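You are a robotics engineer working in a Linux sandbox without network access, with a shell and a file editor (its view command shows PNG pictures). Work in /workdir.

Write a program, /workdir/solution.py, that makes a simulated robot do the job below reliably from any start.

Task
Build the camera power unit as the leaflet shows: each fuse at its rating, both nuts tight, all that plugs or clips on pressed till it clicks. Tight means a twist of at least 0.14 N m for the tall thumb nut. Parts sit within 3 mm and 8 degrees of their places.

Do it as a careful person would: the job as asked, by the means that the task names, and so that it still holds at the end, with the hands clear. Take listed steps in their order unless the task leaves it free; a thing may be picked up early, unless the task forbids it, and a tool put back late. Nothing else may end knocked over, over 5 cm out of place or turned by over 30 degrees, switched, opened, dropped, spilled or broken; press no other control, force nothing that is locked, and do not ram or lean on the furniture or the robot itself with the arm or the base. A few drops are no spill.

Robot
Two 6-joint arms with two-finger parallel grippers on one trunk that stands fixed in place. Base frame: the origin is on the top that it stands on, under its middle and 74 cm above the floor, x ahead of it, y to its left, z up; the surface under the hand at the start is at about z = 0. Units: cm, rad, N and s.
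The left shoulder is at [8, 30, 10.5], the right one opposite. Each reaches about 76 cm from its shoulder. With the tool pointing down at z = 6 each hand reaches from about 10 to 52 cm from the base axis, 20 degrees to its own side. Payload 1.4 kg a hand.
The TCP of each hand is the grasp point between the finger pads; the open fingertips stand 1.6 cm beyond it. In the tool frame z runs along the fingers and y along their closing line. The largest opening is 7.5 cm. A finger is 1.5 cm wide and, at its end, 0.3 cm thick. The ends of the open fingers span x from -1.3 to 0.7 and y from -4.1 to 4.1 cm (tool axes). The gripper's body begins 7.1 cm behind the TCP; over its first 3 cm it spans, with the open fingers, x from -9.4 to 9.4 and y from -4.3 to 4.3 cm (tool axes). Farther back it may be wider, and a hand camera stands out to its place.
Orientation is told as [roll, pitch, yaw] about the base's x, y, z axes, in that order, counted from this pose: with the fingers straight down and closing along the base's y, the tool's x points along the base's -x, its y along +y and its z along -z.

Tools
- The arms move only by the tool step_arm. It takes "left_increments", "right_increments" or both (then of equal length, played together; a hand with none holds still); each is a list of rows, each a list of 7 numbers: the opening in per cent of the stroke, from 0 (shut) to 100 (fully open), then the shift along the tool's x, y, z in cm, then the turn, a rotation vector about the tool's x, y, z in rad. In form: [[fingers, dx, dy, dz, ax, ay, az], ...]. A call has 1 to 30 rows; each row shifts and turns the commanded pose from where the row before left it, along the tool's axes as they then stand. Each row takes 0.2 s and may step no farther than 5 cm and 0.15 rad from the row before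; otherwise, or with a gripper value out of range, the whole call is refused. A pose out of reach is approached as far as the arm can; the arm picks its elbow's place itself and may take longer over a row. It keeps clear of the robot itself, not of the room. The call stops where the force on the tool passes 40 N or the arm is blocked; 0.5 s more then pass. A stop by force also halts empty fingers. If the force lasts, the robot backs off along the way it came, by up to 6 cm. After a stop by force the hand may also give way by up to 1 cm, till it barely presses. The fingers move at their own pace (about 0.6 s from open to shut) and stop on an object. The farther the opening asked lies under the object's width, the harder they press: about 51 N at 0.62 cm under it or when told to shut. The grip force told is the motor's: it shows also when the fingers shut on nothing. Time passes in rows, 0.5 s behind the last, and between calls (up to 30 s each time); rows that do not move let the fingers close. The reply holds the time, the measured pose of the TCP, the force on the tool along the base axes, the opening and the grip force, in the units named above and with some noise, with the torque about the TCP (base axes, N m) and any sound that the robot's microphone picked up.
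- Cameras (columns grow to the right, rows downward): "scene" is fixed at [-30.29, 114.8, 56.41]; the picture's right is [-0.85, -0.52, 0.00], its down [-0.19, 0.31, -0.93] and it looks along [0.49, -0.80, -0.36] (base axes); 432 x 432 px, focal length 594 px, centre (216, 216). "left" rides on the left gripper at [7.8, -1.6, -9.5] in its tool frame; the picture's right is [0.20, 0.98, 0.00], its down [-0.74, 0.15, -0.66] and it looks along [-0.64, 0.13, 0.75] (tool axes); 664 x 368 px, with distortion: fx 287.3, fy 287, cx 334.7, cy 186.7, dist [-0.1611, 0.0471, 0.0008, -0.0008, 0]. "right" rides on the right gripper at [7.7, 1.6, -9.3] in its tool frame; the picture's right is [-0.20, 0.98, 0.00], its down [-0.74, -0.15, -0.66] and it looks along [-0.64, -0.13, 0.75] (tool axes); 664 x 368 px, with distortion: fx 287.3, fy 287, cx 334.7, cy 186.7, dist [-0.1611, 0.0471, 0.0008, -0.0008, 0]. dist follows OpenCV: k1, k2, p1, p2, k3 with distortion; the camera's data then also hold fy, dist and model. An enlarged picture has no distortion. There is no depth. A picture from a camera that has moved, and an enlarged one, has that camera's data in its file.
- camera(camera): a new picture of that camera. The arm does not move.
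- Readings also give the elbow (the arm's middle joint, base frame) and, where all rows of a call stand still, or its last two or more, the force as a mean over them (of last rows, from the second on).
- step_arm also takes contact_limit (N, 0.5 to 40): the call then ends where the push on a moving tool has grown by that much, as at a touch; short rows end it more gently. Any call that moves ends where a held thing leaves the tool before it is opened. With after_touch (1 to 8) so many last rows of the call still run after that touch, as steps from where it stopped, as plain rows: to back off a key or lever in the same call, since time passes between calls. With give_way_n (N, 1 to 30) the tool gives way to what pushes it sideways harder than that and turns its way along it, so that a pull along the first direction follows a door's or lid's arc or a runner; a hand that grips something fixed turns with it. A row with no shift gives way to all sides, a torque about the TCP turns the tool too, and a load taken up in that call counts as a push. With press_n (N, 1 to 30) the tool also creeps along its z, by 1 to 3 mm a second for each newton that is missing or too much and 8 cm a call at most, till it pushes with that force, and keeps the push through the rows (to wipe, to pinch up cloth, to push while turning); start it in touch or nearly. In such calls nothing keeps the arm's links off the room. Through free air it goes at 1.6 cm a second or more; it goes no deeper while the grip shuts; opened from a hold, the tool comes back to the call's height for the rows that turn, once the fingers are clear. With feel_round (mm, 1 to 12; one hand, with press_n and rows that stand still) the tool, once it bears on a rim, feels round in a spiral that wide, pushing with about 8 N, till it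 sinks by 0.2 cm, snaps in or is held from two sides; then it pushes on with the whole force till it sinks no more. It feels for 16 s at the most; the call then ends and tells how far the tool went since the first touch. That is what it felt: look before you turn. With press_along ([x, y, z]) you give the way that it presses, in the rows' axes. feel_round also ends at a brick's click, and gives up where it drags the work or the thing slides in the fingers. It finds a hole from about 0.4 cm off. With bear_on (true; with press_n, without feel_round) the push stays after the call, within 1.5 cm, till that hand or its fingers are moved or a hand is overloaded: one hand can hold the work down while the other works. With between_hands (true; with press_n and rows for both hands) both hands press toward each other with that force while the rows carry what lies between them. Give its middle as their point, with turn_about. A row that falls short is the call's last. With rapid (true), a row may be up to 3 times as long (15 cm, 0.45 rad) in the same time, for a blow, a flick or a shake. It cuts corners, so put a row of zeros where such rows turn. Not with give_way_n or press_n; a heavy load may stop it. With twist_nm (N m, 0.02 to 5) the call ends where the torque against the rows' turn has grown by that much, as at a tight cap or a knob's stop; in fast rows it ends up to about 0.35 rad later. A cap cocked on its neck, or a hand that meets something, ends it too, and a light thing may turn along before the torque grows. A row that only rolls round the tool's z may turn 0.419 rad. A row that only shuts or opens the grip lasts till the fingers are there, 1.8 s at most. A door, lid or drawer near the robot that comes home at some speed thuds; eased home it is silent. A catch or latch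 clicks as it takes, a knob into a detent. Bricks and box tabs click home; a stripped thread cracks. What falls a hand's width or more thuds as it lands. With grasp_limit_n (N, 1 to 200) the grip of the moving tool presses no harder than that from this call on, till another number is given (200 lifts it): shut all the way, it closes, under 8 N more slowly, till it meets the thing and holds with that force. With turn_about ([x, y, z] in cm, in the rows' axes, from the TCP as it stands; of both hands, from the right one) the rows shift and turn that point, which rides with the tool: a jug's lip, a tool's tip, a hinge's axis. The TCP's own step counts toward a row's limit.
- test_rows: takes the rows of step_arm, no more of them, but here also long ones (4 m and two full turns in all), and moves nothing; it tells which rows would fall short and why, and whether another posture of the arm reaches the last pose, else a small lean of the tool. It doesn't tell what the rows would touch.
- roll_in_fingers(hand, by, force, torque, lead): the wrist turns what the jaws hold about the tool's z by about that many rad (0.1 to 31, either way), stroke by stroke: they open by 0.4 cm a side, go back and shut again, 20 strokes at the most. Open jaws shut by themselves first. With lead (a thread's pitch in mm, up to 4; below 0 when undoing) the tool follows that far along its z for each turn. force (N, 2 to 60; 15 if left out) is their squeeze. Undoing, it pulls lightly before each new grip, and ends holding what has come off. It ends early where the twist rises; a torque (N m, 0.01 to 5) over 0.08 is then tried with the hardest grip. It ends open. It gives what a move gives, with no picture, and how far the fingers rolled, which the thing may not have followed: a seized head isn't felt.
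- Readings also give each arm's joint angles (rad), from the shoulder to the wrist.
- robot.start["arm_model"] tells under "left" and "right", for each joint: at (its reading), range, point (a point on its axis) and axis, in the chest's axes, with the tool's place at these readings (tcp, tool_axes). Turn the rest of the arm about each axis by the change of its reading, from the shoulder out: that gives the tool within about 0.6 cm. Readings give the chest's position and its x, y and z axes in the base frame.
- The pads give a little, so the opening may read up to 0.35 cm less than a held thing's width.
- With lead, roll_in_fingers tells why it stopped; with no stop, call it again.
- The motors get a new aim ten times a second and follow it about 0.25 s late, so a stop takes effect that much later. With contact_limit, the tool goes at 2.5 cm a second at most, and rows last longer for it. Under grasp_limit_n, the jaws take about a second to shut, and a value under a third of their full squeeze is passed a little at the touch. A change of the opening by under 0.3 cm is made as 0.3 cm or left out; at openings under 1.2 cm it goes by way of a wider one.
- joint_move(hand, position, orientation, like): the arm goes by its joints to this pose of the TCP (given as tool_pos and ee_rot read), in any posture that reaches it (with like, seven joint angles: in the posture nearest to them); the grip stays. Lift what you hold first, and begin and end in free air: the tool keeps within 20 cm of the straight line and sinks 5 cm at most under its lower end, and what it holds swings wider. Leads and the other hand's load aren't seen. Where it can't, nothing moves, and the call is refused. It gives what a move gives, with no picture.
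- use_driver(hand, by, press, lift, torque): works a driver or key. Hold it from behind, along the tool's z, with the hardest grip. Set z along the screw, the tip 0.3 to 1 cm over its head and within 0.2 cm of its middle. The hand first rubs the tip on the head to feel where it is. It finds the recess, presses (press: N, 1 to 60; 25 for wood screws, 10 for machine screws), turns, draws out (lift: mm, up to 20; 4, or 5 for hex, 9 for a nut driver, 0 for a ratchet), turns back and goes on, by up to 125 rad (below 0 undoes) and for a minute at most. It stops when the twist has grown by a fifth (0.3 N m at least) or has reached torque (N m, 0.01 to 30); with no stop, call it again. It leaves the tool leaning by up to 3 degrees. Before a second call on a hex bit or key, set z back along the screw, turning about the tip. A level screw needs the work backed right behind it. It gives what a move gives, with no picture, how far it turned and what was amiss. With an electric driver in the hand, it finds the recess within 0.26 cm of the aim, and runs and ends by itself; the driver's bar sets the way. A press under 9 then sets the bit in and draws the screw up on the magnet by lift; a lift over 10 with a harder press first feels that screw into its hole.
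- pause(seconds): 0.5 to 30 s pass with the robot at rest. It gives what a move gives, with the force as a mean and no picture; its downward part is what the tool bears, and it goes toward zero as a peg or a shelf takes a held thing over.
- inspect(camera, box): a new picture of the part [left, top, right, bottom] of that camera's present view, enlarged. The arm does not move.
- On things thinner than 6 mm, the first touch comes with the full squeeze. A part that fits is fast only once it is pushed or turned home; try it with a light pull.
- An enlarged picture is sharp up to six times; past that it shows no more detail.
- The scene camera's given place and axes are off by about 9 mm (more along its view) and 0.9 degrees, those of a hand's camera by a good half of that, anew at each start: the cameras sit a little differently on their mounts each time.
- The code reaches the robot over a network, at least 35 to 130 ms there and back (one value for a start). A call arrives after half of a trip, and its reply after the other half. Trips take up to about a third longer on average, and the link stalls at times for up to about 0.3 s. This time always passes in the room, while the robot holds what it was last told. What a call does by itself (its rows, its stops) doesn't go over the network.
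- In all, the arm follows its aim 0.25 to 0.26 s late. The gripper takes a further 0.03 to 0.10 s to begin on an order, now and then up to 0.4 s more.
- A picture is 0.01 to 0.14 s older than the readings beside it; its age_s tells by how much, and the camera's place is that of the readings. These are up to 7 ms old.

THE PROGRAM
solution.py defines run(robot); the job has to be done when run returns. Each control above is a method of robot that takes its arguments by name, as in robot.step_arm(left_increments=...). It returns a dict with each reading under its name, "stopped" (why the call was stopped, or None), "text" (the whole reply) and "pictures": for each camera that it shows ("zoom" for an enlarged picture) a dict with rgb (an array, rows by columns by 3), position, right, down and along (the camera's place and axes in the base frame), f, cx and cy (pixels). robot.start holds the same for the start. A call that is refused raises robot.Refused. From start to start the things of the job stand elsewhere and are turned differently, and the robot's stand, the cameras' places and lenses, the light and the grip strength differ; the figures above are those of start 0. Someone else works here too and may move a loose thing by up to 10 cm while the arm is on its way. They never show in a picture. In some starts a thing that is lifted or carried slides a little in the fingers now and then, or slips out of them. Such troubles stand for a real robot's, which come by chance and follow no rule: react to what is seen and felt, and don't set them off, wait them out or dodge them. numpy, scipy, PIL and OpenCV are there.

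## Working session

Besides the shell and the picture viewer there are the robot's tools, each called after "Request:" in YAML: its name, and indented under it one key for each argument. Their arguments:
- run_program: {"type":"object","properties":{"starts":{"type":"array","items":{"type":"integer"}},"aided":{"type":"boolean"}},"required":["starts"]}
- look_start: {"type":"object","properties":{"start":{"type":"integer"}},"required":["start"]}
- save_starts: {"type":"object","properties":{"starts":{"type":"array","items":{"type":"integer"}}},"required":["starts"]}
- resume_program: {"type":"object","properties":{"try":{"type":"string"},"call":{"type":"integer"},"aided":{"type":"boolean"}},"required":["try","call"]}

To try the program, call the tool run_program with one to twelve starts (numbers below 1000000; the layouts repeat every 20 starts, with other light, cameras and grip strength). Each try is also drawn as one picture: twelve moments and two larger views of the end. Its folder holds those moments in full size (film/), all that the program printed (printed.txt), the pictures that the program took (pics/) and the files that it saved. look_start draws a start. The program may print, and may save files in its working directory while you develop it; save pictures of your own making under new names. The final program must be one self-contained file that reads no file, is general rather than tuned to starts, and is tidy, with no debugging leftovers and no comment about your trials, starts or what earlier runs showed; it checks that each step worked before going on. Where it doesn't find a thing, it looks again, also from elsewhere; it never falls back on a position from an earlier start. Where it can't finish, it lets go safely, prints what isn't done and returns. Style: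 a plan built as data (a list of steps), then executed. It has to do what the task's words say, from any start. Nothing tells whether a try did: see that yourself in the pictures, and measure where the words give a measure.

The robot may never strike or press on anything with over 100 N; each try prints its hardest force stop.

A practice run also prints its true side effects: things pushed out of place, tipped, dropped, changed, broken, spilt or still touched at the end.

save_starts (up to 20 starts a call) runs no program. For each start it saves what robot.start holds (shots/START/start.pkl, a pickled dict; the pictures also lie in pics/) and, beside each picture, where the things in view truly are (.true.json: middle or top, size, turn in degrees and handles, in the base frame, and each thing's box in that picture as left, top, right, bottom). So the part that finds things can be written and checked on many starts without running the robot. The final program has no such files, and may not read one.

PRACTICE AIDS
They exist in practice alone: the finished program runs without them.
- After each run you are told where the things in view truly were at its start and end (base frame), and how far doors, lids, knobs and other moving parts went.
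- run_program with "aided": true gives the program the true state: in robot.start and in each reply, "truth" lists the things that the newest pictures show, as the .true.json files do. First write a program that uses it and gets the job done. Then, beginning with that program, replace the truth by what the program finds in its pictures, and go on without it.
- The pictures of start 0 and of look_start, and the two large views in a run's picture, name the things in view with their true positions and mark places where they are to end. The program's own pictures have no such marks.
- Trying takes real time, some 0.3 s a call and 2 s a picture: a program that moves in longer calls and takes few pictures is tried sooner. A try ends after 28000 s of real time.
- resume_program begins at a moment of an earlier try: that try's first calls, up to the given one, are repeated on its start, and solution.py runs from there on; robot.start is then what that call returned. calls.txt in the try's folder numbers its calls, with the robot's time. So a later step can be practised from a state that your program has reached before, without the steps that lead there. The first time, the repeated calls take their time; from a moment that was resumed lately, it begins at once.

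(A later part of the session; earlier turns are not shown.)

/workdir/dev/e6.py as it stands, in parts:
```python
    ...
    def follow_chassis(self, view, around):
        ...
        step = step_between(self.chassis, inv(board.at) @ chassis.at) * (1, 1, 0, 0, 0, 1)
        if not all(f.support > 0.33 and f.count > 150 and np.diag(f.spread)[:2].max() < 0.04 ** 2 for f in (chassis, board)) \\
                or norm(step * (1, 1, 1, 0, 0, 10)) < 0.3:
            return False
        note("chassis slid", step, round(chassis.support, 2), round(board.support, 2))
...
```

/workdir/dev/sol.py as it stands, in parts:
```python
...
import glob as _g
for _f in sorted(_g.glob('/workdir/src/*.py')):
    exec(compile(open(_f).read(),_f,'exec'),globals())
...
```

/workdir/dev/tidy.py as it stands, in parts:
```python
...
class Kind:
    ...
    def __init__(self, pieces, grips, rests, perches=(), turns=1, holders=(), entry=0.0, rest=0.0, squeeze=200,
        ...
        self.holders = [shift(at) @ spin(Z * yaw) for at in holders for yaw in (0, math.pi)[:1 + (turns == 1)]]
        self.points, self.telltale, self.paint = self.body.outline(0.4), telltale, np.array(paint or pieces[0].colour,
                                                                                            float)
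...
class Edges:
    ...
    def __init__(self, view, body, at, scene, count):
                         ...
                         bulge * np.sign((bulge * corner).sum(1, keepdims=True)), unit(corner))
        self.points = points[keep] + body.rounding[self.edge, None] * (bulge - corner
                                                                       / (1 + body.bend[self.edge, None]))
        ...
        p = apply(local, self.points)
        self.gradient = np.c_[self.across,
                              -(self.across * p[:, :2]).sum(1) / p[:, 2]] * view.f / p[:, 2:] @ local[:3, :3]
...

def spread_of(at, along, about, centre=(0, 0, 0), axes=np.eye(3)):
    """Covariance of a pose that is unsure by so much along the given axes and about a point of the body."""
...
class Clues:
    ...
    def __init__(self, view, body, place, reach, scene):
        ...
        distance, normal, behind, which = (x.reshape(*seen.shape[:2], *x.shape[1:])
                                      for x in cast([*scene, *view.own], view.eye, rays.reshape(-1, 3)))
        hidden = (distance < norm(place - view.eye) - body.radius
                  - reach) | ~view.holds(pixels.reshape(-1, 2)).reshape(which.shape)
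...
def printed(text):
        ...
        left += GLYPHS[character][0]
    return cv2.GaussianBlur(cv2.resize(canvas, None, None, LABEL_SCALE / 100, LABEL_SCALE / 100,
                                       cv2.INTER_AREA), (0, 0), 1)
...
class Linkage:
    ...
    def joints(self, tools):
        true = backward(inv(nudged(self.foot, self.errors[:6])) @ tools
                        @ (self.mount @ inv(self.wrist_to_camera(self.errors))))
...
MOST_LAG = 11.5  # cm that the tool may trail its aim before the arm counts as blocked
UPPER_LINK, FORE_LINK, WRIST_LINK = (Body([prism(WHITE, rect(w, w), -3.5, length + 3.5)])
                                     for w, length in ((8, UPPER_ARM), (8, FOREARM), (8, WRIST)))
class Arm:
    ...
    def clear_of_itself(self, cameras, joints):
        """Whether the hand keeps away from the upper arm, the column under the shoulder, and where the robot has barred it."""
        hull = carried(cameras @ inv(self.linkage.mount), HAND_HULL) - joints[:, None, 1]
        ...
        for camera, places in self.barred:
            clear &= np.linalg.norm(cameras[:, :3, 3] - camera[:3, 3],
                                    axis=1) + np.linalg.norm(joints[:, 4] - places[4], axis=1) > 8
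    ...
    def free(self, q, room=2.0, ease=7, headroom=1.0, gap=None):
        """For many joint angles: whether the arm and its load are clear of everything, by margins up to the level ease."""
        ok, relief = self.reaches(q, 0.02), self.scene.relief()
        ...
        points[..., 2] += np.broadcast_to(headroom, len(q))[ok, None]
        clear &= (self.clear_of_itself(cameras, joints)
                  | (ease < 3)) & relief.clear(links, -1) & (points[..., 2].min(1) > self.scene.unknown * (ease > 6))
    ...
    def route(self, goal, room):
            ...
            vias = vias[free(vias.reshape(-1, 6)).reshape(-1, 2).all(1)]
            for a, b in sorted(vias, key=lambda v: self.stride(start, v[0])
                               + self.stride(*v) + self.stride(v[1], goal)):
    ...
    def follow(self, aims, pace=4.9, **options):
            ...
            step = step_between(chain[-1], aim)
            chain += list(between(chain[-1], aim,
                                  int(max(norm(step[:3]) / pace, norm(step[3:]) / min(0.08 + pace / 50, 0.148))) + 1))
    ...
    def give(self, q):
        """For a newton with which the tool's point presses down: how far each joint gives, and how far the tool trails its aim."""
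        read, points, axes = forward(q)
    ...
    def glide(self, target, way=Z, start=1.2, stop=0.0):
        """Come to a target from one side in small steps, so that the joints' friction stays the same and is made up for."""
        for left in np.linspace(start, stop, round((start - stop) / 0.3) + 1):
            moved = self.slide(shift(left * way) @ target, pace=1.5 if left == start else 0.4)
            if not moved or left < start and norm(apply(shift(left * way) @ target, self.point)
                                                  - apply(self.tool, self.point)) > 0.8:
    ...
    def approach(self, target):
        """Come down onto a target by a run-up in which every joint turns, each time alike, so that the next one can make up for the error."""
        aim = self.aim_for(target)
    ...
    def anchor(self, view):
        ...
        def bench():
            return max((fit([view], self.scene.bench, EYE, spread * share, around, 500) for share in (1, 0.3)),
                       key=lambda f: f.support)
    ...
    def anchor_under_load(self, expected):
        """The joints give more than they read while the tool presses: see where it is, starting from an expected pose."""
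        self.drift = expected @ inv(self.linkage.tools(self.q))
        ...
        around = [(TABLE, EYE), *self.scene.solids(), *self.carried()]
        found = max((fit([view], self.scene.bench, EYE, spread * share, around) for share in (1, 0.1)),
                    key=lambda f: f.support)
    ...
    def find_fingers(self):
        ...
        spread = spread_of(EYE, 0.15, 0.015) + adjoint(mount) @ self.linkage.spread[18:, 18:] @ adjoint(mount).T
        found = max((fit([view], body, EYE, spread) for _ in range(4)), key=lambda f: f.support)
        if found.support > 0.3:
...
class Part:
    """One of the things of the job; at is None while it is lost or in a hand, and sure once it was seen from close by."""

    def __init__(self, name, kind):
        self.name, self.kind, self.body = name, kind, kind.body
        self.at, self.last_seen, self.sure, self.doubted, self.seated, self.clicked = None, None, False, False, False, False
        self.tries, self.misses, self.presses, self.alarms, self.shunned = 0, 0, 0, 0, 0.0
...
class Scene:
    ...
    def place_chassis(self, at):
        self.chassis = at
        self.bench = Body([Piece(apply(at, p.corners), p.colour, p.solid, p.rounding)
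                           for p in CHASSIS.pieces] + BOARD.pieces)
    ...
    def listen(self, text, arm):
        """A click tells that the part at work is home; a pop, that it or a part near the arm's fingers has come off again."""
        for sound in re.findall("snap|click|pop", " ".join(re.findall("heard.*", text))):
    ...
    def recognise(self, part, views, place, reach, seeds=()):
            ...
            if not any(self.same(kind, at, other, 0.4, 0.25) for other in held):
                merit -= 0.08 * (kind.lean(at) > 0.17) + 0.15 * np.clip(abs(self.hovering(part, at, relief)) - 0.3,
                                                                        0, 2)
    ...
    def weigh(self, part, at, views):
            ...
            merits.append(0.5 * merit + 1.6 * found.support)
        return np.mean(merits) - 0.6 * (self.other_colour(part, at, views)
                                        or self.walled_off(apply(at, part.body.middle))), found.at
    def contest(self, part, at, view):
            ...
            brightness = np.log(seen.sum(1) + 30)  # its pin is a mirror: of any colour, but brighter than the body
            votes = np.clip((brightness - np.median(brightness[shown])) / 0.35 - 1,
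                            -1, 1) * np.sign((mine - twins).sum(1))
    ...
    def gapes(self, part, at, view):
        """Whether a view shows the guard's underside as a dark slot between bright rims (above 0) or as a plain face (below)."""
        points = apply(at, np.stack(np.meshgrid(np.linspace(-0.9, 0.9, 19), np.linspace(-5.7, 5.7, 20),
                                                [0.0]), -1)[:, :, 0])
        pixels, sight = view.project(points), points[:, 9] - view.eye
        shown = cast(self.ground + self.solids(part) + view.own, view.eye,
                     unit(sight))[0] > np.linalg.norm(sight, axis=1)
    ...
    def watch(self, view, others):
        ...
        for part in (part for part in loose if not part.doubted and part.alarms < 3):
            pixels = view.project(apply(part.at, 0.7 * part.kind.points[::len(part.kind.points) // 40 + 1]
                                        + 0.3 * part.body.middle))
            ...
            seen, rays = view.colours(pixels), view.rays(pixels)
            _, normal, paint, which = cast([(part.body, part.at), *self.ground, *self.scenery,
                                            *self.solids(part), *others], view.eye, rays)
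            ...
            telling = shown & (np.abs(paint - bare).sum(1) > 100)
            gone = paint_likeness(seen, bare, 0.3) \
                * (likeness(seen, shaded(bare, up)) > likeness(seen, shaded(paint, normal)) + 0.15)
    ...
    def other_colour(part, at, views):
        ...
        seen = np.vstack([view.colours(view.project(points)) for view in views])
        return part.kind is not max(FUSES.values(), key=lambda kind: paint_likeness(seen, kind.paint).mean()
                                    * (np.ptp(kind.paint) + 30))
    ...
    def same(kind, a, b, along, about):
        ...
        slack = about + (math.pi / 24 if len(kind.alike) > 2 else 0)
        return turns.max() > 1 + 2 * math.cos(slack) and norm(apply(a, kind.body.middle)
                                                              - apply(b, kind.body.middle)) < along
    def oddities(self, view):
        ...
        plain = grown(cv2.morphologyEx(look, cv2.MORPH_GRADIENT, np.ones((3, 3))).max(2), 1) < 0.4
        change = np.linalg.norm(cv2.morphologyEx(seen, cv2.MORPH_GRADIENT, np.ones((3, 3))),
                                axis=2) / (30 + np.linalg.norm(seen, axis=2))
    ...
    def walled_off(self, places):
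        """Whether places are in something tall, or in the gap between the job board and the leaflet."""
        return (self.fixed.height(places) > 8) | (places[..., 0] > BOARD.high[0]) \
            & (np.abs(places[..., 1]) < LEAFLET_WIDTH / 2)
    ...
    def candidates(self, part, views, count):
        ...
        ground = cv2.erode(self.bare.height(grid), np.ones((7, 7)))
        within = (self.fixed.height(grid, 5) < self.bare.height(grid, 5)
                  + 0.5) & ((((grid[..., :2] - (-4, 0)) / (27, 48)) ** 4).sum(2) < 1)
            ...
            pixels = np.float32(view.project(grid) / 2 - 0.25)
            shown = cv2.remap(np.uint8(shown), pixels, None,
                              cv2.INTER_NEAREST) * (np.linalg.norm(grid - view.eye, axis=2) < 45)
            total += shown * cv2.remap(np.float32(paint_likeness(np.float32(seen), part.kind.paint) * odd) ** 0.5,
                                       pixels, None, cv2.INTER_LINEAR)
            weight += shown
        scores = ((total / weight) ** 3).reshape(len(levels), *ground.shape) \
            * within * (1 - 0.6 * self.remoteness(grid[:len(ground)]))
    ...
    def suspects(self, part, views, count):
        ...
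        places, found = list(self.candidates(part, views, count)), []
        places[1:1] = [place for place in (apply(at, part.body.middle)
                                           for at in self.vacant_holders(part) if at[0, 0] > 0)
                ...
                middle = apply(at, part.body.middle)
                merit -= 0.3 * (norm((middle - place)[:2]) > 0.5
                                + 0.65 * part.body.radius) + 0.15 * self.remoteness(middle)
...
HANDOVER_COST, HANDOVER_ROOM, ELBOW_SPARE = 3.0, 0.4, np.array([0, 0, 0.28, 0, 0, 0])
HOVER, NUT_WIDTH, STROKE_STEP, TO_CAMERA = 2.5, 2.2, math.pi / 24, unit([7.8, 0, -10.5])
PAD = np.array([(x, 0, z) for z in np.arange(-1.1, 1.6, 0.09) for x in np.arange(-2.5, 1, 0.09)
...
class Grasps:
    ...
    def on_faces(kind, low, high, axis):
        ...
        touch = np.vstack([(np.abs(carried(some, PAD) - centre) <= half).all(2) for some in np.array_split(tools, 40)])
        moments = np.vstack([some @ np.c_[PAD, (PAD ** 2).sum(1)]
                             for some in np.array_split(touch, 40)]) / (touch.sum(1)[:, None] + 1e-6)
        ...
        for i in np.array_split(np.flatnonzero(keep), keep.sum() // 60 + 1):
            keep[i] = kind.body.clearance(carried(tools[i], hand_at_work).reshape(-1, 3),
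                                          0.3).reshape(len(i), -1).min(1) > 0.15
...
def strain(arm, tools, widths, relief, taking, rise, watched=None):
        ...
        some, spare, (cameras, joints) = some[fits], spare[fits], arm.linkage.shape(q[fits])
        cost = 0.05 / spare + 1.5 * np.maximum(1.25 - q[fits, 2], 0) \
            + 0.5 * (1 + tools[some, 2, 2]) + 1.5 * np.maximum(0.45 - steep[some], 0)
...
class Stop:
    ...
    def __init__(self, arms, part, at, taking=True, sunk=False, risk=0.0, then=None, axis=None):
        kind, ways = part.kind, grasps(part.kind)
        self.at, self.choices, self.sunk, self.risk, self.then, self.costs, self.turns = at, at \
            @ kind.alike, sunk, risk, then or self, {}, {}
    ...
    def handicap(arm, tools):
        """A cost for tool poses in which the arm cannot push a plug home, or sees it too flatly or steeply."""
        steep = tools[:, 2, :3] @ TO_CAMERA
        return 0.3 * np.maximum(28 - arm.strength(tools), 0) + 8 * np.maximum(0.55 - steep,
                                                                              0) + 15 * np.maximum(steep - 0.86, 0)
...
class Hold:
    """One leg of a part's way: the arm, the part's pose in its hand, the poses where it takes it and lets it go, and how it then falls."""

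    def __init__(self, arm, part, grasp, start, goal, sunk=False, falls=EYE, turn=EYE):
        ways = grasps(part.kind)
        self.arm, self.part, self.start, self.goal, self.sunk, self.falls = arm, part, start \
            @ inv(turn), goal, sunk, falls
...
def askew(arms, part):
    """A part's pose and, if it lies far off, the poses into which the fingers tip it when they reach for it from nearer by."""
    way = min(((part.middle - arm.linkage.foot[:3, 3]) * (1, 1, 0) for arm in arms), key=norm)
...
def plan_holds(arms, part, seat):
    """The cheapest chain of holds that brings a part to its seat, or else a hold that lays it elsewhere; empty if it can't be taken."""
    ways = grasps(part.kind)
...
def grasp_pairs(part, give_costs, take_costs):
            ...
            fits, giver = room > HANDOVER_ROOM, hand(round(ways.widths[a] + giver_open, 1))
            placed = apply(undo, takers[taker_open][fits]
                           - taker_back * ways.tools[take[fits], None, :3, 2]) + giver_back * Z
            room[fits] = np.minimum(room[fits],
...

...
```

```bash
cd /workdir/dev; cat > e11.py <<'E'
import glob
F={p:open(p).read() for p in glob.glob('/workdir/src/*.py')}
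def r(a,b):
    hit=[p for p in F if a in F[p]]
    assert len(hit)==1 and F[hit[0]].count(a)==1,(a,hit)
    F[hit[0]]=F[hit[0]].replace(a,b)
def two(a,*lines):
    """replace the statement a by lines at its indent"""
    hit=[l for s in F.values() for l in s.split('\n') if l.strip().startswith(a)]
    assert len(hit)==1,(a,hit)
    pad=hit[0][:len(hit[0])-len(hit[0].lstrip())]
    r(hit[0]+'\n',''.join(pad+l+'\n' for l in lines))
two('"""A click tells','"""A click tells that the part at work is home; a pop, that it or a part near the fingers has come off."""')
two('"""The joints give more','"""The joints give more than they read while the tool presses: see where it is, near an expected pose."""')
two('"""One leg of a part','"""One leg of a part\'s way: the arm, the part\'s pose in its hand, where it takes it and where it lets it go."""')
two('"""A part\'s pose and, if','"""A part\'s pose and, if it lies far off, the poses into which the fingers tip it as they reach for it."""')
two('"""The cheapest chain','"""The cheapest chain of holds that brings a part to its seat, or else a hold that lays it elsewhere, or none."""')
two('"""See how the load sits','"""See how the load sits in the fingers; gives the view. With much doubt, it may have turned far."""')
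two('"""One of the things of the job','"""One of the things of the job; at is None while it is lost or in a hand, sure once it was seen from close by."""')
two('"""For a newton with','"""For each newton that the tool presses down with: how far the joints give and the tool trails its aim."""')
two('"""Whether the hand keeps away','"""Whether the hand keeps away from the upper arm, the shoulder\'s column, and where the robot has barred it."""')
two('self.at, self.last_seen, self.sure, self.doubted','self.at = self.last_seen = None','self.sure = self.doubted = self.seated = self.clicked = False')
two('"""Come down onto a target','"""Come down onto a target by a run-up that turns every joint alike each time, so that its error repeats."""')
two('"""Press straight down along','"""Press straight down through a tool pose, ever harder and rocking about a foot, until there is a click."""')
two('"""Aim the load at a level','"""Aim the load at a level over its goal, with more force or after circling; gives the height it comes to."""')
two('"""For many joint angles','"""For many joint angles: whether the arm and its load keep clear of all, by margins up to the level ease."""')
two('"""Come to a target from one','"""Come to a target from one side in small steps, so that the joints\' friction can be made up for."""')
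two('"""Whether a view shows the guard','"""Whether a view shows the guard\'s underside as a dark slot between bright rims (above 0) or as plain."""')
two('self.points, self.telltale, self.paint =','self.points, self.telltale = self.body.outline(0.4), telltale','self.paint = np.array(paint or pieces[0].colour, float)')
two('self.points = points[keep] + body.rounding','inward = bulge - corner / (1 + body.bend[self.edge, None])','self.points = points[keep] + body.rounding[self.edge, None] * inward')
two('self.gradient = np.c_[self.across','slope = np.c_[self.across, -(self.across * p[:, :2]).sum(1) / p[:, 2]]','self.gradient = slope * view.f / p[:, 2:] @ local[:3, :3]')
two('hidden = (distance < norm(place','hidden = distance < norm(place - view.eye) - body.radius - reach','hidden |= ~view.holds(pixels.reshape(-1, 2)).reshape(which.shape)')
r("""
                                      for x in cast([*scene, *view.own], view.eye, rays.reshape(-1, 3)))""","""
                                           for x in cast([*scene, *view.own], view.eye, rays.reshape(-1, 3)))""")
two('return cv2.GaussianBlur(cv2.resize(canvas','canvas = cv2.resize(canvas, None, None, LABEL_SCALE / 100, LABEL_SCALE / 100, cv2.INTER_AREA)','return cv2.GaussianBlur(canvas, (0, 0), 1)')
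two('true = backward(inv(nudged(self.foot','to_wrist = self.mount @ inv(self.wrist_to_camera(self.errors))','true = backward(inv(nudged(self.foot, self.errors[:6])) @ tools @ to_wrist)')
two('clear &= np.linalg.norm(cameras[:, :3, 3] - camera','away = np.linalg.norm(cameras[:, :3, 3] - camera[:3, 3], axis=1)','clear &= away + np.linalg.norm(joints[:, 4] - places[4], axis=1) > 8')
two('clear &= (self.clear_of_itself','clear &= (self.clear_of_itself(cameras, joints) | (ease < 3)) & relief.clear(links, -1)','clear &= points[..., 2].min(1) > self.scene.unknown * (ease > 6)')
r("""        for width, scatter, squeeze in ((0.2, 0, 1.1), (0.3, 0.06, 1.1), (0.4, 0.15, 1.1), (0.5, 0.3, 1.1), (0.6, 0.5, 1.1),
                                        (0.2, 0.03, 2), (0.4, 0.15, 2), (0.6, 0.5, 2), (0.3, 0.1, 4), (0.6, 0.5, 4)):
""","""        for width, scatter, squeeze in DETOURS:
""")
r("UPPER_LINK, FORE_LINK, WRIST_LINK = (","""# how high and how far aside a way may stray, and by how much the margins shrink
DETOURS = ((0.2, 0, 1.1), (0.3, 0.06, 1.1), (0.4, 0.15, 1.1), (0.5, 0.3, 1.1), (0.6, 0.5, 1.1),
           (0.2, 0.03, 2), (0.4, 0.15, 2), (0.6, 0.5, 2), (0.3, 0.1, 4), (0.6, 0.5, 4))
UPPER_LINK, FORE_LINK, WRIST_LINK = (""")
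two('for a, b in sorted(vias','lengths = [self.stride(start, a) + self.stride(a, b) + self.stride(b, goal) for a, b in vias]','for a, b in vias[np.argsort(lengths)]:')
two('chain += list(between(chain[-1], aim','count = int(max(norm(step[:3]) / pace, norm(step[3:]) / min(0.08 + pace / 50, 0.148))) + 1','chain += list(between(chain[-1], aim, count))')
two('if not moved or left < start and norm','off = norm(apply(shift(left * way) @ target, self.point) - apply(self.tool, self.point))','if not moved or left < start and off > 0.8:')
r("""        _, normal, colour, which = cast([*self.scene.ground, (SCENERY, EYE), *self.scene.solids(), *view.own, *self.carried()],
                                        view.eye, view.rays(pixels))
""","""        solids = [*self.scene.ground, (SCENERY, EYE), *self.scene.solids(), *view.own, *self.carried()]
        _, normal, colour, which = cast(solids, view.eye, view.rays(pixels))
""")
two('self.bench = Body([Piece(apply','pieces = [Piece(apply(at, p.corners), p.colour, p.solid, p.rounding) for p in CHASSIS.pieces]','self.bench = Body(pieces + BOARD.pieces)')
r("""            return max((fit([view], body, at, spread_of(at, (wide, wide, 0.1), (0.004, 0.004, wide / 16)), [other, *around], 500)
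                        for wide in (0.25, 0.8)), key=lambda f: f.support)
""","""            spreads = [spread_of(at, (wide, wide, 0.1), (0.004, 0.004, wide / 16)) for wide in (0.25, 0.8)]
            return best_fit(fit([view], body, at, spread, [other, *around], 500) for spread in spreads)
""")
r("""        if not all(f.support > 0.33 and f.count > 150 and np.diag(f.spread)[:2].max() < 0.04 ** 2 for f in (chassis, board)) \\
                or norm(step * (1, 1, 1, 0, 0, 10)) < 0.3:
""","""        sure = all(f.support > 0.33 and f.count > 150 and np.diag(f.spread)[:2].max() < 0.04 ** 2
                   for f in (chassis, board))
        if not sure or norm(step * (1, 1, 1, 0, 0, 10)) < 0.3:
""")
r("def spread_of(at, along","""def best_fit(fits):
    return max(fits, key=lambda found: found.support)


def spread_of(at, along""")
two('return max((fit([view], self.scene.bench, EYE, spread * share, around, 500)','return best_fit(fit([view], self.scene.bench, EYE, spread * share, around, 500) for share in (1, 0.3))')
two('found = max((fit([view], self.scene.bench, EYE, spread * share, around) for','found = best_fit(fit([view], self.scene.bench, EYE, spread * share, around) for share in (1, 0.1))')
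two('found = max((fit([view], body, EYE, spread) for','found = best_fit(fit([view], body, EYE, spread) for _ in range(4))')
two('found = max((fit([view], part.body, at, spread * share','found = best_fit(fit([view], part.body, at, spread * share, around) for share in (1, 1, 0.25))')
two('found = max((fitted(along','found = best_fit(fitted(along * share, about * share) for share in (1, 1, 0.5))')
r("""            found = max((fit([view], self.scene.bench, at, spread_of(at, (0.45, 0.45, 1.3), 0.05, CHASSIS.middle, sight), [(TABLE, EYE)], 500)
                         for at in starts), key=lambda f: f.support)
""","""            spreads = [spread_of(at, (0.45, 0.45, 1.3), 0.05, CHASSIS.middle, sight) for at in starts]
            found = best_fit(fit([view], self.scene.bench, at, spread, [(TABLE, EYE)], 500)
                             for at, spread in zip(starts, spreads))
""")
r("""        found = max((fit([view], fingers, taker.tool, spread * share, self.scene.ground + self.scene.solids()) for share in (1, 1, 0.25)),
                    key=lambda f: f.support)
""","""        around = self.scene.ground + self.scene.solids()
        found = best_fit(fit([view], fingers, taker.tool, spread * share, around) for share in (1, 1, 0.25))
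""")
two('merit -= 0.08 * (kind.lean(at)','merit -= 0.08 * (kind.lean(at) > 0.17)','merit -= 0.15 * np.clip(abs(self.hovering(part, at, relief)) - 0.3, 0, 2)')
two('return np.mean(merits) - 0.6','unlikely = self.other_colour(part, at, views) or self.walled_off(apply(at, part.body.middle))','return np.mean(merits) - 0.6 * unlikely, found.at')
two('votes = np.clip((brightness','votes = np.clip((brightness - np.median(brightness[shown])) / 0.35 - 1, -1, 1)','votes *= np.sign((mine - twins).sum(1))')
two('points = apply(at, np.stack(np.meshgrid(np.linspace(-0.9','grid = np.meshgrid(np.linspace(-0.9, 0.9, 19), np.linspace(-5.7, 5.7, 20), [0.0])','points = apply(at, np.stack(grid, -1)[:, :, 0])')
two('shown = cast(self.ground + self.solids(part) + view.own','reach = cast(self.ground + self.solids(part) + view.own, view.eye, unit(sight))[0]','shown = reach > np.linalg.norm(sight, axis=1)')
two('pixels = view.project(apply(part.at, 0.7','points = part.kind.points[::len(part.kind.points) // 40 + 1]','pixels = view.project(apply(part.at, 0.7 * points + 0.3 * part.body.middle))')
two('_, normal, paint, which = cast([(part.body, part.at)','solids = [(part.body, part.at), *self.ground, *self.scenery, *self.solids(part), *others]','_, normal, paint, which = cast(solids, view.eye, rays)')
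two('gone = paint_likeness(seen, bare','barer = likeness(seen, shaded(bare, up)) > likeness(seen, shaded(paint, normal)) + 0.15','gone = paint_likeness(seen, bare, 0.3) * barer')
two('return part.kind is not max(FUSES','merits = {kind: paint_likeness(seen, kind.paint).mean() * (np.ptp(kind.paint) + 30) for kind in FUSES.values()}','return part.kind is not max(merits, key=merits.get)')
two('return turns.max() > 1 + 2','apart = norm(apply(a, kind.body.middle) - apply(b, kind.body.middle))','return turns.max() > 1 + 2 * math.cos(slack) and apart < along')
two('change = np.linalg.norm(cv2.morphologyEx(seen','change = np.linalg.norm(cv2.morphologyEx(seen, cv2.MORPH_GRADIENT, np.ones((3, 3))), axis=2)','change = change / (30 + np.linalg.norm(seen, axis=2))')
two('return (self.fixed.height(places) > 8)','behind = (places[..., 0] > BOARD.high[0]) & (np.abs(places[..., 1]) < LEAFLET_WIDTH / 2)','return (self.fixed.height(places) > 8) | behind')
two('within = (self.fixed.height(grid, 5)','within = self.fixed.height(grid, 5) < self.bare.height(grid, 5) + 0.5','within &= (((grid[..., :2] - (-4, 0)) / (27, 48)) ** 4).sum(2) < 1')
two('shown = shown & (grown(cast(self.solids()','known = cast(self.solids(), view.eye, view.rays(pixels))[3].reshape(shown.shape) >= 0','shown = shown & (grown(known, 1) == 0)')
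two('shown = cv2.remap(np.uint8(shown)','near = np.linalg.norm(grid - view.eye, axis=2) < 45','shown = cv2.remap(np.uint8(shown), pixels, None, cv2.INTER_NEAREST) * near')
two('total += shown * cv2.remap','painted = np.float32(paint_likeness(np.float32(seen), part.kind.paint) * odd) ** 0.5','total += shown * cv2.remap(painted, pixels, None, cv2.INTER_LINEAR)')
two('scores = ((total / weight)','scores = ((total / weight) ** 3).reshape(len(levels), *ground.shape) * within','scores *= 1 - 0.6 * self.remoteness(grid[:len(ground)])')
two('places[1:1] = [place for place in (','holders = [apply(at, part.body.middle) for at in self.vacant_holders(part) if at[0, 0] > 0]','places[1:1] = [place for place in holders')
two('merit -= 0.3 * (norm((middle','merit -= 0.3 * (norm((middle - place)[:2]) > 0.5 + 0.65 * part.body.radius)','merit -= 0.15 * self.remoteness(middle)')
two('moments = np.vstack([some','moments = np.vstack([some @ np.c_[PAD, (PAD ** 2).sum(1)] for some in np.array_split(touch, 40)])','moments /= touch.sum(1)[:, None] + 1e-6')
two('keep[i] = kind.body.clearance','gaps = kind.body.clearance(carried(tools[i], hand_at_work).reshape(-1, 3), 0.3)','keep[i] = gaps.reshape(len(i), -1).min(1) > 0.15')
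two('cost = 0.05 / spare','cost = 0.05 / spare + 1.5 * np.maximum(1.25 - q[fits, 2], 0)','cost += 0.5 * (1 + tools[some, 2, 2]) + 1.5 * np.maximum(0.45 - steep[some], 0)')
two('self.at, self.choices, self.sunk','self.at, self.choices, self.sunk, self.risk = at, at @ kind.alike, sunk, risk','self.then, self.costs, self.turns = then or self, {}, {}')
two('return 0.3 * np.maximum(28','steep, weakness = tools[:, 2, :3] @ TO_CAMERA, np.maximum(28 - arm.strength(tools), 0)','return 0.3 * weakness + 8 * np.maximum(0.55 - steep, 0) + 15 * np.maximum(steep - 0.86, 0)')
r("        steep = tools[:, 2, :3] @ TO_CAMERA\n        steep, weakness","        steep, weakness")
two('self.arm, self.part, self.start','self.arm, self.part, self.start, self.goal = arm, part, start @ inv(turn), goal','self.sunk, self.falls = sunk, falls')
r("""        for taker_open, taker_back, giver_open, giver_back in ((0, 0, 0, 0), (1, 0, 0, 0), (1, 1.5, 0, 0), (1, 3.5, 0, 0),
                                                               (0, 0, 0.6, 0), (0, 0, 0.6, 1.5), (0, 0, 0.6, 3.5)):
""","""        for taker_open, taker_back, giver_open, giver_back in HANDOVER_STAGES:
""")
r("HOVER, NUT_WIDTH, STROKE_STEP, TO_CAMERA =","""HANDOVER_STAGES = ((0, 0, 0, 0), (1, 0, 0, 0), (1, 1.5, 0, 0), (1, 3.5, 0, 0),
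                   (0, 0, 0.6, 0), (0, 0, 0.6, 1.5), (0, 0, 0.6, 3.5))
HOVER, NUT_WIDTH, STROKE_STEP, TO_CAMERA =""")
two('placed = apply(undo, takers','points = takers[taker_open][fits] - taker_back * ways.tools[take[fits], None, :3, 2]','placed = apply(undo, points) + giver_back * Z')
two('room[fits] = np.minimum(room[fits]','gaps = giver.clearance(placed.reshape(-1, 3), 1.0).reshape(placed.shape[:2])','room[fits] = np.minimum(room[fits], gaps.min(1))')
two('beside = np.clip(np.maximum(CHASSIS.low','beside = np.maximum(CHASSIS.low - meetings[:, :3, 3], meetings[:, :3, 3] - CHASSIS.high)[:, :2].max(1)','steep = np.min([tool[:, 2, :3] @ TO_CAMERA for _, tool in tools], 0)')
two('merits = np.minimum(spare, 0.4)','merits = np.minimum(spare, 0.4) + 0.03 * np.clip(beside, 0, 6) + 0.15 * steep - 9 * (spare < 0.2)')
two('guess = guesses([Clues(view, CHASSIS','clues = [Clues(view, CHASSIS, CHASSIS.middle, 11, [])]','guess = guesses(clues, CHASSIS, turns, CHASSIS.middle, 11, Relief([]))[0][1]')
two('shares = [(self.by_nearness(around)','nearest = np.argsort(np.linalg.norm(targets - around, axis=1))[:45]','shares = [(self.by_nearness(around)[0], targets[nearest], 4)]')
two('ranking = distinct([scene.weigh','rivals += [rivals[0] @ kind.twin] * marked','ranking = distinct([scene.weigh(part, at, views) for at in rivals], kind.alike, 4)')
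two('vote = sum(side(best, at) * v','vote = sum(side(best, at) * v for at, v in votes)','vote += 0.5 * sum(merit - m for m, at in ranking if side(best, at) < 0)')
two('if merit < 0.6 * SURE and len(views)','certain = merit > SURE and lead * len(views) > 0.12 and abs(vote) >= 0.3 * marked','if certain or merit < 0.6 * SURE and len(views) > 1:')
two('return height < most and part.presses','upright = self.scene.same(part.kind, part.at, shift(height * Z) @ seat, aside, 0.15)','return upright and height < most and part.presses < 2')
two('tool = shift((apply(self.scene.settled','middle = apply(self.scene.settled(part, found.at, view.eye), part.body.middle)','tool = shift((middle - part.middle) * (1, 1, 0)) @ tool')
two('around, spread = self.scene.ground + self.scene.solids(part), spread_of','around = self.scene.ground + self.scene.solids(part)','spread = spread_of(at, along, about, part.body.middle, axes)')
r("""        room = np.cumprod([self.scene.relief(part).clear(apply(hold.start @ grip, hand_points(open_gap(hold.width, room))), HAND_LEVELS + room - 1)
                           for room in (1, 2)]).sum()
""","""        hands = [apply(hold.start @ grip, hand_points(open_gap(hold.width, room))) for room in (1, 2)]
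        room = np.cumprod([self.scene.relief(part).clear(points, HAND_LEVELS + k) for k, points in enumerate(hands)]).sum()
""".replace("room = np.cumprod([self.scene.relief(part).clear","relief = self.scene.relief(part)\n        room = np.cumprod([relief.clear"))
two('found = self.sight(taker, part, at','axes = turn_onto(Z, unit(taker.camera[:3, 3] - apply(at, part.body.middle)))','found = self.sight(taker, part, at, (0.2, 0.2, 0.01), 0.03, axes)[1]')
two('part.sure = bool(kind.fastening) if for_good','steady = np.allclose(hold.falls, EYE) and (hold.sunk or kind.lean(part.at) < 0.05)','part.sure = bool(kind.fastening) if for_good else steady')
two('costs += 2.5 * (np.arange','costs += 2.5 * (np.arange(len(costs)) < len(anyhow)) + 8 * np.maximum(tools[:, 2, 2] + 0.7, 0)','costs += RANDOM.uniform(0, chance, len(costs))')
two('if not fits or not arm.reaches','reaches = arm.reaches(arm.linkage.joints(tool), -0.06)','if not fits or not reaches or norm(step_between(arm.tool, tool)[3:]) > 0.45:')
two('if fastening == "click" and not self.scene.snapped and (','worth_a_push = entered is None or entered and arm.strength(arm.tool) > 22','if fastening == "click" and not self.scene.snapped and worth_a_push:')
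two('arm.follow([arm.aim_for(shift(np.clip(kind.entry + 0.8','lift = np.clip(kind.entry + 0.8 - self.height(arm), 0.8, kind.entry + 1)','arm.follow([arm.aim_for(shift(lift * Z) @ arm.tool)], 0.5)')
for p in F: open(p,'w').write(F[p])
E
python3 e11.py && cp tidy.py tidy1.py && python3 final.py tidy.py; diff tidy1.py tidy.py | grep -c '^>' ; grep -n "def candidates" -A38 tidy.py; grep -n "def plan_handover" -A34 tidy.py
```

```text
undefined set()
unused globals []
2774 lines; over 140: 0 over 120: 0
158
1644:    def candidates(self, part, views, count):
1645-        """Places where the views agree on something of a part's paint that is not known yet."""
1646-        cell, body = 0.3, part.body
1647-        grid = np.stack(np.meshgrid(np.arange(-31, 23, cell), np.arange(-48, 48, cell), [0.0]), -1)[:, :, 0]
1648-        ground = cv2.erode(self.bare.height(grid), np.ones((7, 7)))
1649-        within = self.fixed.height(grid, 5) < self.bare.height(grid, 5) + 0.5
1650-        within &= (((grid[..., :2] - (-4, 0)) / (27, 48)) ** 4).sum(2) < 1
1651-        within &= ~self.walled_off(grid)
1652-        levels = [z for z in (0.4, 0.9, 1.6, 2.6, 4.6)
1653-                  if 0.65 * np.min(body.high - body.low) < z < np.ptp(body.corners[:, 2]) + 0.8]
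1654-        grid = np.array([grid + (ground + z)[..., None] * Z for z in levels]).reshape(-1, *grid.shape[1:])
1655-        total, weight = np.zeros(grid.shape[:2]), np.full(grid.shape[:2], 0.7)
1656-        for view in views:
1657-            pixels, seen, shown, odd = view.oddities = view.oddities or self.oddities(view)
1658-            known = cast(self.solids(), view.eye, view.rays(pixels))[3].reshape(shown.shape) >= 0
1659-            shown = shown & (grown(known, 1) == 0)
1660-            pixels = np.float32(view.project(grid) / 2 - 0.25)
1661-            near = np.linalg.norm(grid - view.eye, axis=2) < 45
1662-            shown = cv2.remap(np.uint8(shown), pixels, None, cv2.INTER_NEAREST) * near
1663-            painted = np.float32(paint_likeness(np.float32(seen), part.kind.paint) * odd) ** 0.5
1664-            total += shown * cv2.remap(painted, pixels, None, cv2.INTER_LINEAR)
1665-            weight += shown
1666-        scores = ((total / weight) ** 3).reshape(len(levels), *ground.shape) * within
1667-        scores *= 1 - 0.6 * self.remoteness(grid[:len(ground)])
1668-        score = cv2.GaussianBlur(np.float32(scores.max(0)), (0, 0), 0.45 * body.radius / cell)
1669-        grid = grid[:len(score)]
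1670-        for place in (place for kind, place in self.mistaken if kind is part.kind):
1671-            score[np.linalg.norm((grid - place)[..., :2], axis=2) < 0.3 + body.radius] *= 0.25
1672-        peaks = (score == grown(score, int(0.7 * body.radius / cell))) & (score > max(0.1 * score.max(), 0.002))
1673-        return grid[peaks][np.argsort(-score[peaks])[:count]]
1674-
1675-    def vacant_holders(self, part):
1676-        return [at for at in part.kind.holders
1677-                if all(body.clearance(apply(inv(other) @ at, part.kind.points)).min() > 0
1678-                       for body, other in self.solids(part))]
1679-
1680-    def best_views(self, views, place, radius, count=3):
1681-        """Those of the views that show a place best."""
1682-        ball, rated = place + 0.7 * radius * spiral(16) * (1, 1, 0.3), []
1967:def plan_handover(arms, part, first, last):
1968-    """Two holds that meet in the air, crosswise on a round part, and their cost."""
1969-    ways, relief, turn = grasps(part.kind), arms[0].scene.relief(part), part.kind.crosswise
1970-    pairs = [(*pair, giver, taker) for giver, taker in itertools.permutations(arms)
1971-             for pair in grasp_pairs(part, first.costs[giver] + ways.costs + part.shunned,
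1972-                                     last.costs[taker] + ways.costs)]
1973-    for cost, a, b, giver, taker in sorted(pairs, key=lambda pair: pair[0])[:60]:
1974-        meetings = poses(Rotation.random(4000, RANDOM).as_matrix(),
1975-                         RANDOM.uniform((-16, -22, 10), (2, 22, 20), (4000, 3)))
1976-        tools = [(arm, meetings @ grip @ shift(-back * Z))
1977-                 for arm, grip in ((giver, turn @ ways.tools[a]), (taker, ways.tools[b])) for back in (0, 5)]
1978-        q = [arm.linkage.joints(tool) for arm, tool in tools]
1979-        spare = np.min([np.minimum(some - arm.low - ELBOW_SPARE, arm.high - some).min(1)
1980-                        for (arm, _), some in zip(tools, q)], 0)
1981-        beside = np.maximum(CHASSIS.low - meetings[:, :3, 3], meetings[:, :3, 3] - CHASSIS.high)[:, :2].max(1)
1982-        steep = np.min([tool[:, 2, :3] @ TO_CAMERA for _, tool in tools], 0)
1983-        merits = np.minimum(spare, 0.4) + 0.03 * np.clip(beside, 0, 6) + 0.15 * steep - 9 * (spare < 0.2)
1984-        for i in np.argsort(-merits)[:min((spare > 0.2).sum(), 20)]:
1985-            links = [arm.link_points(arm.linkage.shape(some[i, None])[1])[0] for (arm, _), some in zip(tools, q)]
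1986-            points = np.vstack([apply(tool[i], hand_points(4)) for _, tool in tools])
1987-            if points[:, 2].min() > 9 and relief.clear(points - 2 * Z, -2) and relief.clear(np.vstack(links), -1) \
1988-                    and all(arm.clear_of_itself(*arm.linkage.shape(some[i, None]))[0]
1989-                            for (arm, _), some in zip(tools, q)) \
1990-                    and np.linalg.norm(links[0][:, None] - links[2], axis=2).min() > 16:
1991-                return cost, [Hold(giver, part, a, first.pose(giver, a), meetings[i], None, turn=turn),
1992-                              Hold(taker, part, b, meetings[i], last.pose(taker, b), True)]
1993-    return np.inf, []
1994-
1995-
1996-def plan_shove(arms, part):
1997-    """The arm, the pose of its shut fingers and their way, to shove a part to where it has more room."""
1998-    scene, points, lengths = arms[0].scene, apply(part.at, part.kind.points), np.arange(0, 5.1, 0.25)
1999-    under, over, shoves = scene.relief(part), scene.relief(), []
2000-    for heading in YAWS[:, :, 0]:
2001-        moved = points + lengths[:, None, None] * heading
```

```bash
cd /workdir/dev; cat off.py sol.py b_plan.py | head -90; cat t_run.py t_full.py | head -70; ls ../runs/032_start516/pics | wc -l; head -5 ../runs/032_start516/calls.txt | cut -c1-200
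```

```text
from tools import *
class Rb: pass
def world(run,st,with_parts=True,want=None):
    V,D=loadviews(run,st,want)
    rb=Rb();rb.start=pickle.load(open(f'/workdir/shots/{int(st)%20}/start.pkl','rb'))
    w=Worker(rb);sc=w.scene;sc.unknown=0
    for a in w.arms: a.linkage.__dict__.update(D['link'][a.side])
    base=nudged(w.arms[0].linkage.foot,w.arms[0].linkage.errors[:6])@inv(w.arms[0].foot)
    sc.scenery.append((TRUNK,base));sc.place_chassis(EYE)
    if with_parts:
        for p,(n,at) in zip(sc.parts,D['parts']): p.at=at
    return w,V,D
SEATS=[('supply module',(4.6,5.7,1.5)),('thumb nut',(5.8,10.8,1.7)),('thumb nut',(5.8,0.6,1.7)),('relay',(-5.5,-3.8,2.9)),('buzzer',(-1.4,-3.8,2.9)),('tamper contact',(5,-4,2.4)),
 *[(f'{a} A fuse',(-2,y,3.3)) for a,y in zip((3,10,2,5),ROW_Y)],('fuse guard',(-2,5.1,2.1)),*[('terminal block',(-5.8,y,3.0)) for y in ROW_Y],('battery',(0,-9.4,1.5)),('battery clip',(0,-9.4,6.68))]
import os;os.environ["OPENBLAS_NUM_THREADS"]="1";os.environ["OMP_NUM_THREADS"]="1"
import glob as _g
for _f in sorted(_g.glob('/workdir/src/*.py')):
    exec(compile(open(_f).read(),_f,'exec'),globals())
import pickle,json,sys,time
np.set_printoptions(precision=3,suppress=True,linewidth=200)
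"""Offline benchmark of the planner against stock/S.pkl"""
from b_det import *
def setup(st):
    w,V,D=world(RUNS[st],st,False)
    for p,r in zip(w.scene.parts,pickle.load(open(f'stock/{st}.pkl','rb'))): p.at=r[2]
    return w
import b_det,sol
sol.note=print
def bench(st):
    w=setup(st);sc=w.scene;t=time.time();out=[]
    for name,seat in SEATS:
        p=[p for p in sc.parts if p.name==name and not p.seated][0]
        if p.at is not None:
            h=plan_holds(w.arms,p,shift(seat))
            if h: out.append(''.join((x.arm.side[0].upper() if (x.goal@inv(x.at))[2,:3]@TO_CAMERA<0.25 and x.sunk else x.arm.side[0]) +'^'*(not np.allclose(x.falls,EYE)) if x.sunk is not None else '>' for x in h))
            else:
                try: a,tool,way=plan_shove(w.arms,p);s=way.round(1)
                except Trouble: s='NONE'
                out.append(f'[{name} {p.middle.round(1)} up {p.at[2,:3].round(1)} shove {s}]')
        else: out.append('?')
        p.at,p.seated=shift(seat),True
    sys.stderr.write(' '.join(map(str,(st,round(time.time()-t),*out)))+'\n')
if __name__=='__main__':
  for st in map(int,sys.argv[1:]): bench(st)
  import resource;sys.stderr.write(f'rss {resource.getrusage(0).ru_maxrss//1024} MB\n')
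import pickle,time,traceback
np.set_printoptions(precision=2,suppress=True,linewidth=200)
SAY=print;LOG=open('log.txt','w')
def print(*a,**k): note('PRINT',*a)
T0=time.time();ROBOT=[]
def note(*things):
    t=max(a.reply['time_s'] for a in ROBOT[0].arms) if ROBOT else 0
    line=' '.join(map(str,(f'[{t:4.0f} {time.time()-T0:4.0f}]',*things))).replace('np.float64','')
    LOG.write(re.sub(r'  +',' ',line)+'\n');LOG.flush()
    if things[0] in('DONE','FAILED'): SAY(line)
def pack(v,tag):
    d={k:x for k,x in v.__dict__.items() if k not in('arm','own','found','rgb','valid','oddities')}
    d.update(side=v.arm.side,tag=tag,rgb=np.clip(v.rgb*0.8,0,255).astype('u1'),valid=np.packbits(v.valid),gap=getattr(v,'gap',v.arm.gap),hand=v.own[0][1] if v.own else None,others=[at for _,at in v.own[1:]])
    return d
def keep(view,part,at,tag):
    d=pack(view,tag);d.update(name=part.name,part_at=at,time=max(a.reply['time_s'] for a in ROBOT[0].arms));KEPT.append(d)
def dump(w,extra={}):
    pickle.dump(dict(V=KEPT,**extra,parts=[(p.name,p.at) for p in w.scene.parts],
        link={a.side:a.linkage.__dict__ for a in w.arms}),open('views.pkl','wb'))
exec_=None
NAMES={'supply module':MODULE,'standby block battery':BATTERY,'purple blade fuse':FUSES[3],'red blade fuse':FUSES[10],'grey blade fuse':FUSES[2],'orange blade fuse':FUSES[5],
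 'terminal block':TERMINAL,'fuse guard':GUARD,'plug-in relay':RELAY,'round buzzer':BUZZER,'tamper contact':TAMPER,'tall thumb nut':NUT,'battery clip':CLIP}
class Spy:
    def __init__(s,robot):
        s.r=robot;s.start=robot.start;s.Refused=robot.Refused;s.things=[];s.now=[];s.n=0;s.add(robot.start)
    def add(s,reply):
        if reply.get('truth'): s.now=reply['truth']
        for t in reply.get('truth') or []:
            c=np.array(t.get('centre',t.get('top',[0,0,0])))
            s.things=[u for u in s.things if u['name']!=t['name'] or (t['name'] in('terminal block','tall thumb nut') and norm(np.array(u['centre'])-c)>0.5)]+[t]
    def __getattr__(s,name):
        def call(**k):
            r=getattr(s.r,name)(**k);s.n+=1;s.add(r);return r
        return call
def to_bench(w):
    off=np.mean([nudged(a.linkage.foot,a.linkage.errors[:6])@inv(a.foot) for a in w.arms],0)[:3,3]
    return np.array([min((-26.5,-31.5,-36.5),key=lambda x:abs(x-off[0])),min((2,-3,-8),key=lambda x:abs(x-off[1])),0])
_keep=keep
class Named:
    def __init__(s,name): s.name=name
def keep(view,part,at,tag):
    w=ROBOT[0]
    if isinstance(part,Body): part=Named('fingers %.2f'%view.arm.other.gap)
    else:
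        T=[t for t in w.robot.now if NAMES.get(t['name']) is part.kind]
        if T:
            e=[apply(at,part.body.middle)-np.array(t['centre'])-to_bench(w) for t in T];k=np.argmin(np.linalg.norm(e,axis=1))
            if norm(e[k])>0.3: note('   OFF',tag,e[k],'tilt',T[k].get('tilt'))
    _keep(view,part,at,tag);d=KEPT.pop();d['rgb']=cv2.imencode('.jpg',d['rgb'],[1,88])[1]
    with open('kept.pkl','ab') as f: pickle.dump(d,f)
_note=note
def note(*a):
    if a[0]=='survey': pickle.dump([pack(v,'survey') for v in a[2]],open('survey.pkl','wb'));a=a[:2]
    if a[0]=='    said' and (not a[2].strip(' |') or a[3] in('camera','inspect') and 'heard' not in a[2]): return
    _note(*a)
EXTRA={};SPENT={};SUMMARY=[]
_advance=Worker.advance
def advance(w,part,place):
    if part.tries==1: note('=====',part.name,'call',w.robot.n);dump(w,EXTRA)
    try: _advance(w,part,place)
    except Trouble: raise
    except Exception:
        note('FAILED',part.name,traceback.format_exc()[-600:]);raise Trouble('bug')
Worker.advance=advance
def run(robot):
    spy=Spy(robot);w=Worker(spy);ROBOT.append(w)
    try:
        w.get_bearings();w.take_stock();EXTRA.update(stock=[p.at for p in w.scene.parts],truth=list(spy.things),off=to_bench(w))
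        for p in w.scene.parts if spy.things else []:
            e=[norm(p.middle-np.array(t['centre'])-to_bench(w)) for t in spy.things if NAMES.get(t['name']) is p.kind and p.at is not None]
924
1 2.9 s step_arm
2 3.0 s camera
3 7.2 s step_arm
4 7.3 s camera
5 11.0 s step_arm
```

```bash
cd /workdir/dev; ls ../runs/032_start516/pics | head -8; cat ../runs/032_start516/pics/$(ls ../runs/032_start516/pics | grep json | sed -n 5p) | cut -c1-600; cat > x_diff.py <<'E'
import os;os.environ["OPENBLAS_NUM_THREADS"]="1";os.environ["OMP_NUM_THREADS"]="1"
import sys,pickle,json,glob,time,hashlib,traceback
exec(open(sys.argv[1]).read())
from PIL import Image
P=sorted(f for f in glob.glob('/workdir/runs/032_start516/pics/*.json') if not f.endswith('true.json'))
def pic(f):
    d=json.load(open(f));g=[x for x in glob.glob(f[:-5]+'.*') if not x.endswith('json')][0];d['rgb']=np.array(Image.open(g).convert('RGB'));return d
class Done(BaseException): pass
class Fake:
    class Refused(Exception): pass
    def __init__(s):
        s.start=pickle.load(open('/workdir/shots/16/start.pkl','rb'));s.n=0;s.k=0
        s.todo=[f for f in P if not os.path.basename(f).startswith('000')]
    def log(s,*a):
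        s.n+=1;print(s.n,*a,flush=True)
        if s.n>=int(sys.argv[2]): raise Done
    def step_arm(s,**k):
        side='left' if 'left_increments' in k else 'right';rows=k[side+'_increments'];a=W.arms[side=='right']
        s.log('step',side,len(rows),np.round(np.sum(rows,0),2).tolist())
        t=a.aim
        for r in rows: t=nudged(t,np.array(r[1:]))
        t=a.foot@t;rep=dict(a.reply,text='',stopped=None)
        rep[side+'_tool_pos']=t[:3,3];rep[side+'_ee_rot']=Rotation.from_matrix(t[:3,:3]@TOOL_DOWN).as_euler('xyz');rep[side+'_finger_gap']=rows[-1][0]*0.075 or 5.05
        return rep
    def camera(s,camera):
        f=s.todo.pop(0);s.log('pic',camera,os.path.basename(f));return dict(text='',pictures={camera:pic(f),'zoom':pic(f)})
    def inspect(s,camera,box): return s.camera(camera)
_i=Worker.__init__
def init(w,r):
    global W;W=w;_i(w,r)
Worker.__init__=init
try: run(Fake())
except Done: print('done')
E
(timeout 400 python3 x_diff.py tidy0.py 190 > d0.txt 2>&1 &  timeout 400 python3 x_diff.py tidy.py 190 > d1.txt 2>&1; wait); wc -l d0.txt d1.txt; diff d0.txt d1.txt | head; tail -5 d1.txt
```

```text
000_left.json
000_left.png
000_right.json
000_right.png
000_scene.json
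000_scene.png
002_left.json
002_left.png
{"position": [15.39, -20.4, 25.73], "right": [-0.4777, 0.8781, 0.0255], "down": [0.6099, 0.3106, 0.7291], "along": [0.6324, 0.3638, -0.6839], "f": 287.3, "cx": 334.7, "cy": 186.7, "fy": 287.0, "dist": [-0.1611, 0.0471, 0.0008, -0.0008, 0], "model": "radial", "age_s": 0.048}
  172 d0.txt
  172 d1.txt
  344 total
45,46c45,46
< 45 step left 30 [3000.0, -12.29, -11.12, 3.3, 0.69, -0.25, -3.84]
< 46 step left 8 [800.0, -2.13, -7.05, -1.73, 0.06, 0.19, -0.76]
---
> 45 step left 30 [3000.0, -11.76, -14.62, 1.75, 0.75, -0.24, -3.67]
> 46 step left 5 [500.0, -0.71, -3.35, -1.25, 0.05, 0.09, -0.34]
48,49c48,49
< 48 step left 30 [3000.0, -17.44, 25.39, -21.91, 0.09, -0.7, 2.86]
< 49 step left 13 [1300.0, -4.55, 1.6, 10.06, 0.37, -0.04, 1.25]
---
supply module: no free way for the right arm
supply module: no free way for the right arm
supply module: no free way for the right arm
supply module: no free way for the right arm
Stopped: the supply module could not be brought to its place. Not done: fuse guard, battery, relay, terminal block, terminal block, terminal block, terminal block, thumb nut, thumb nut, supply module, tamper contact, buzzer, 3 A fuse, 10 A fuse, 5 A fuse, battery clip, 2 A fuse
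```

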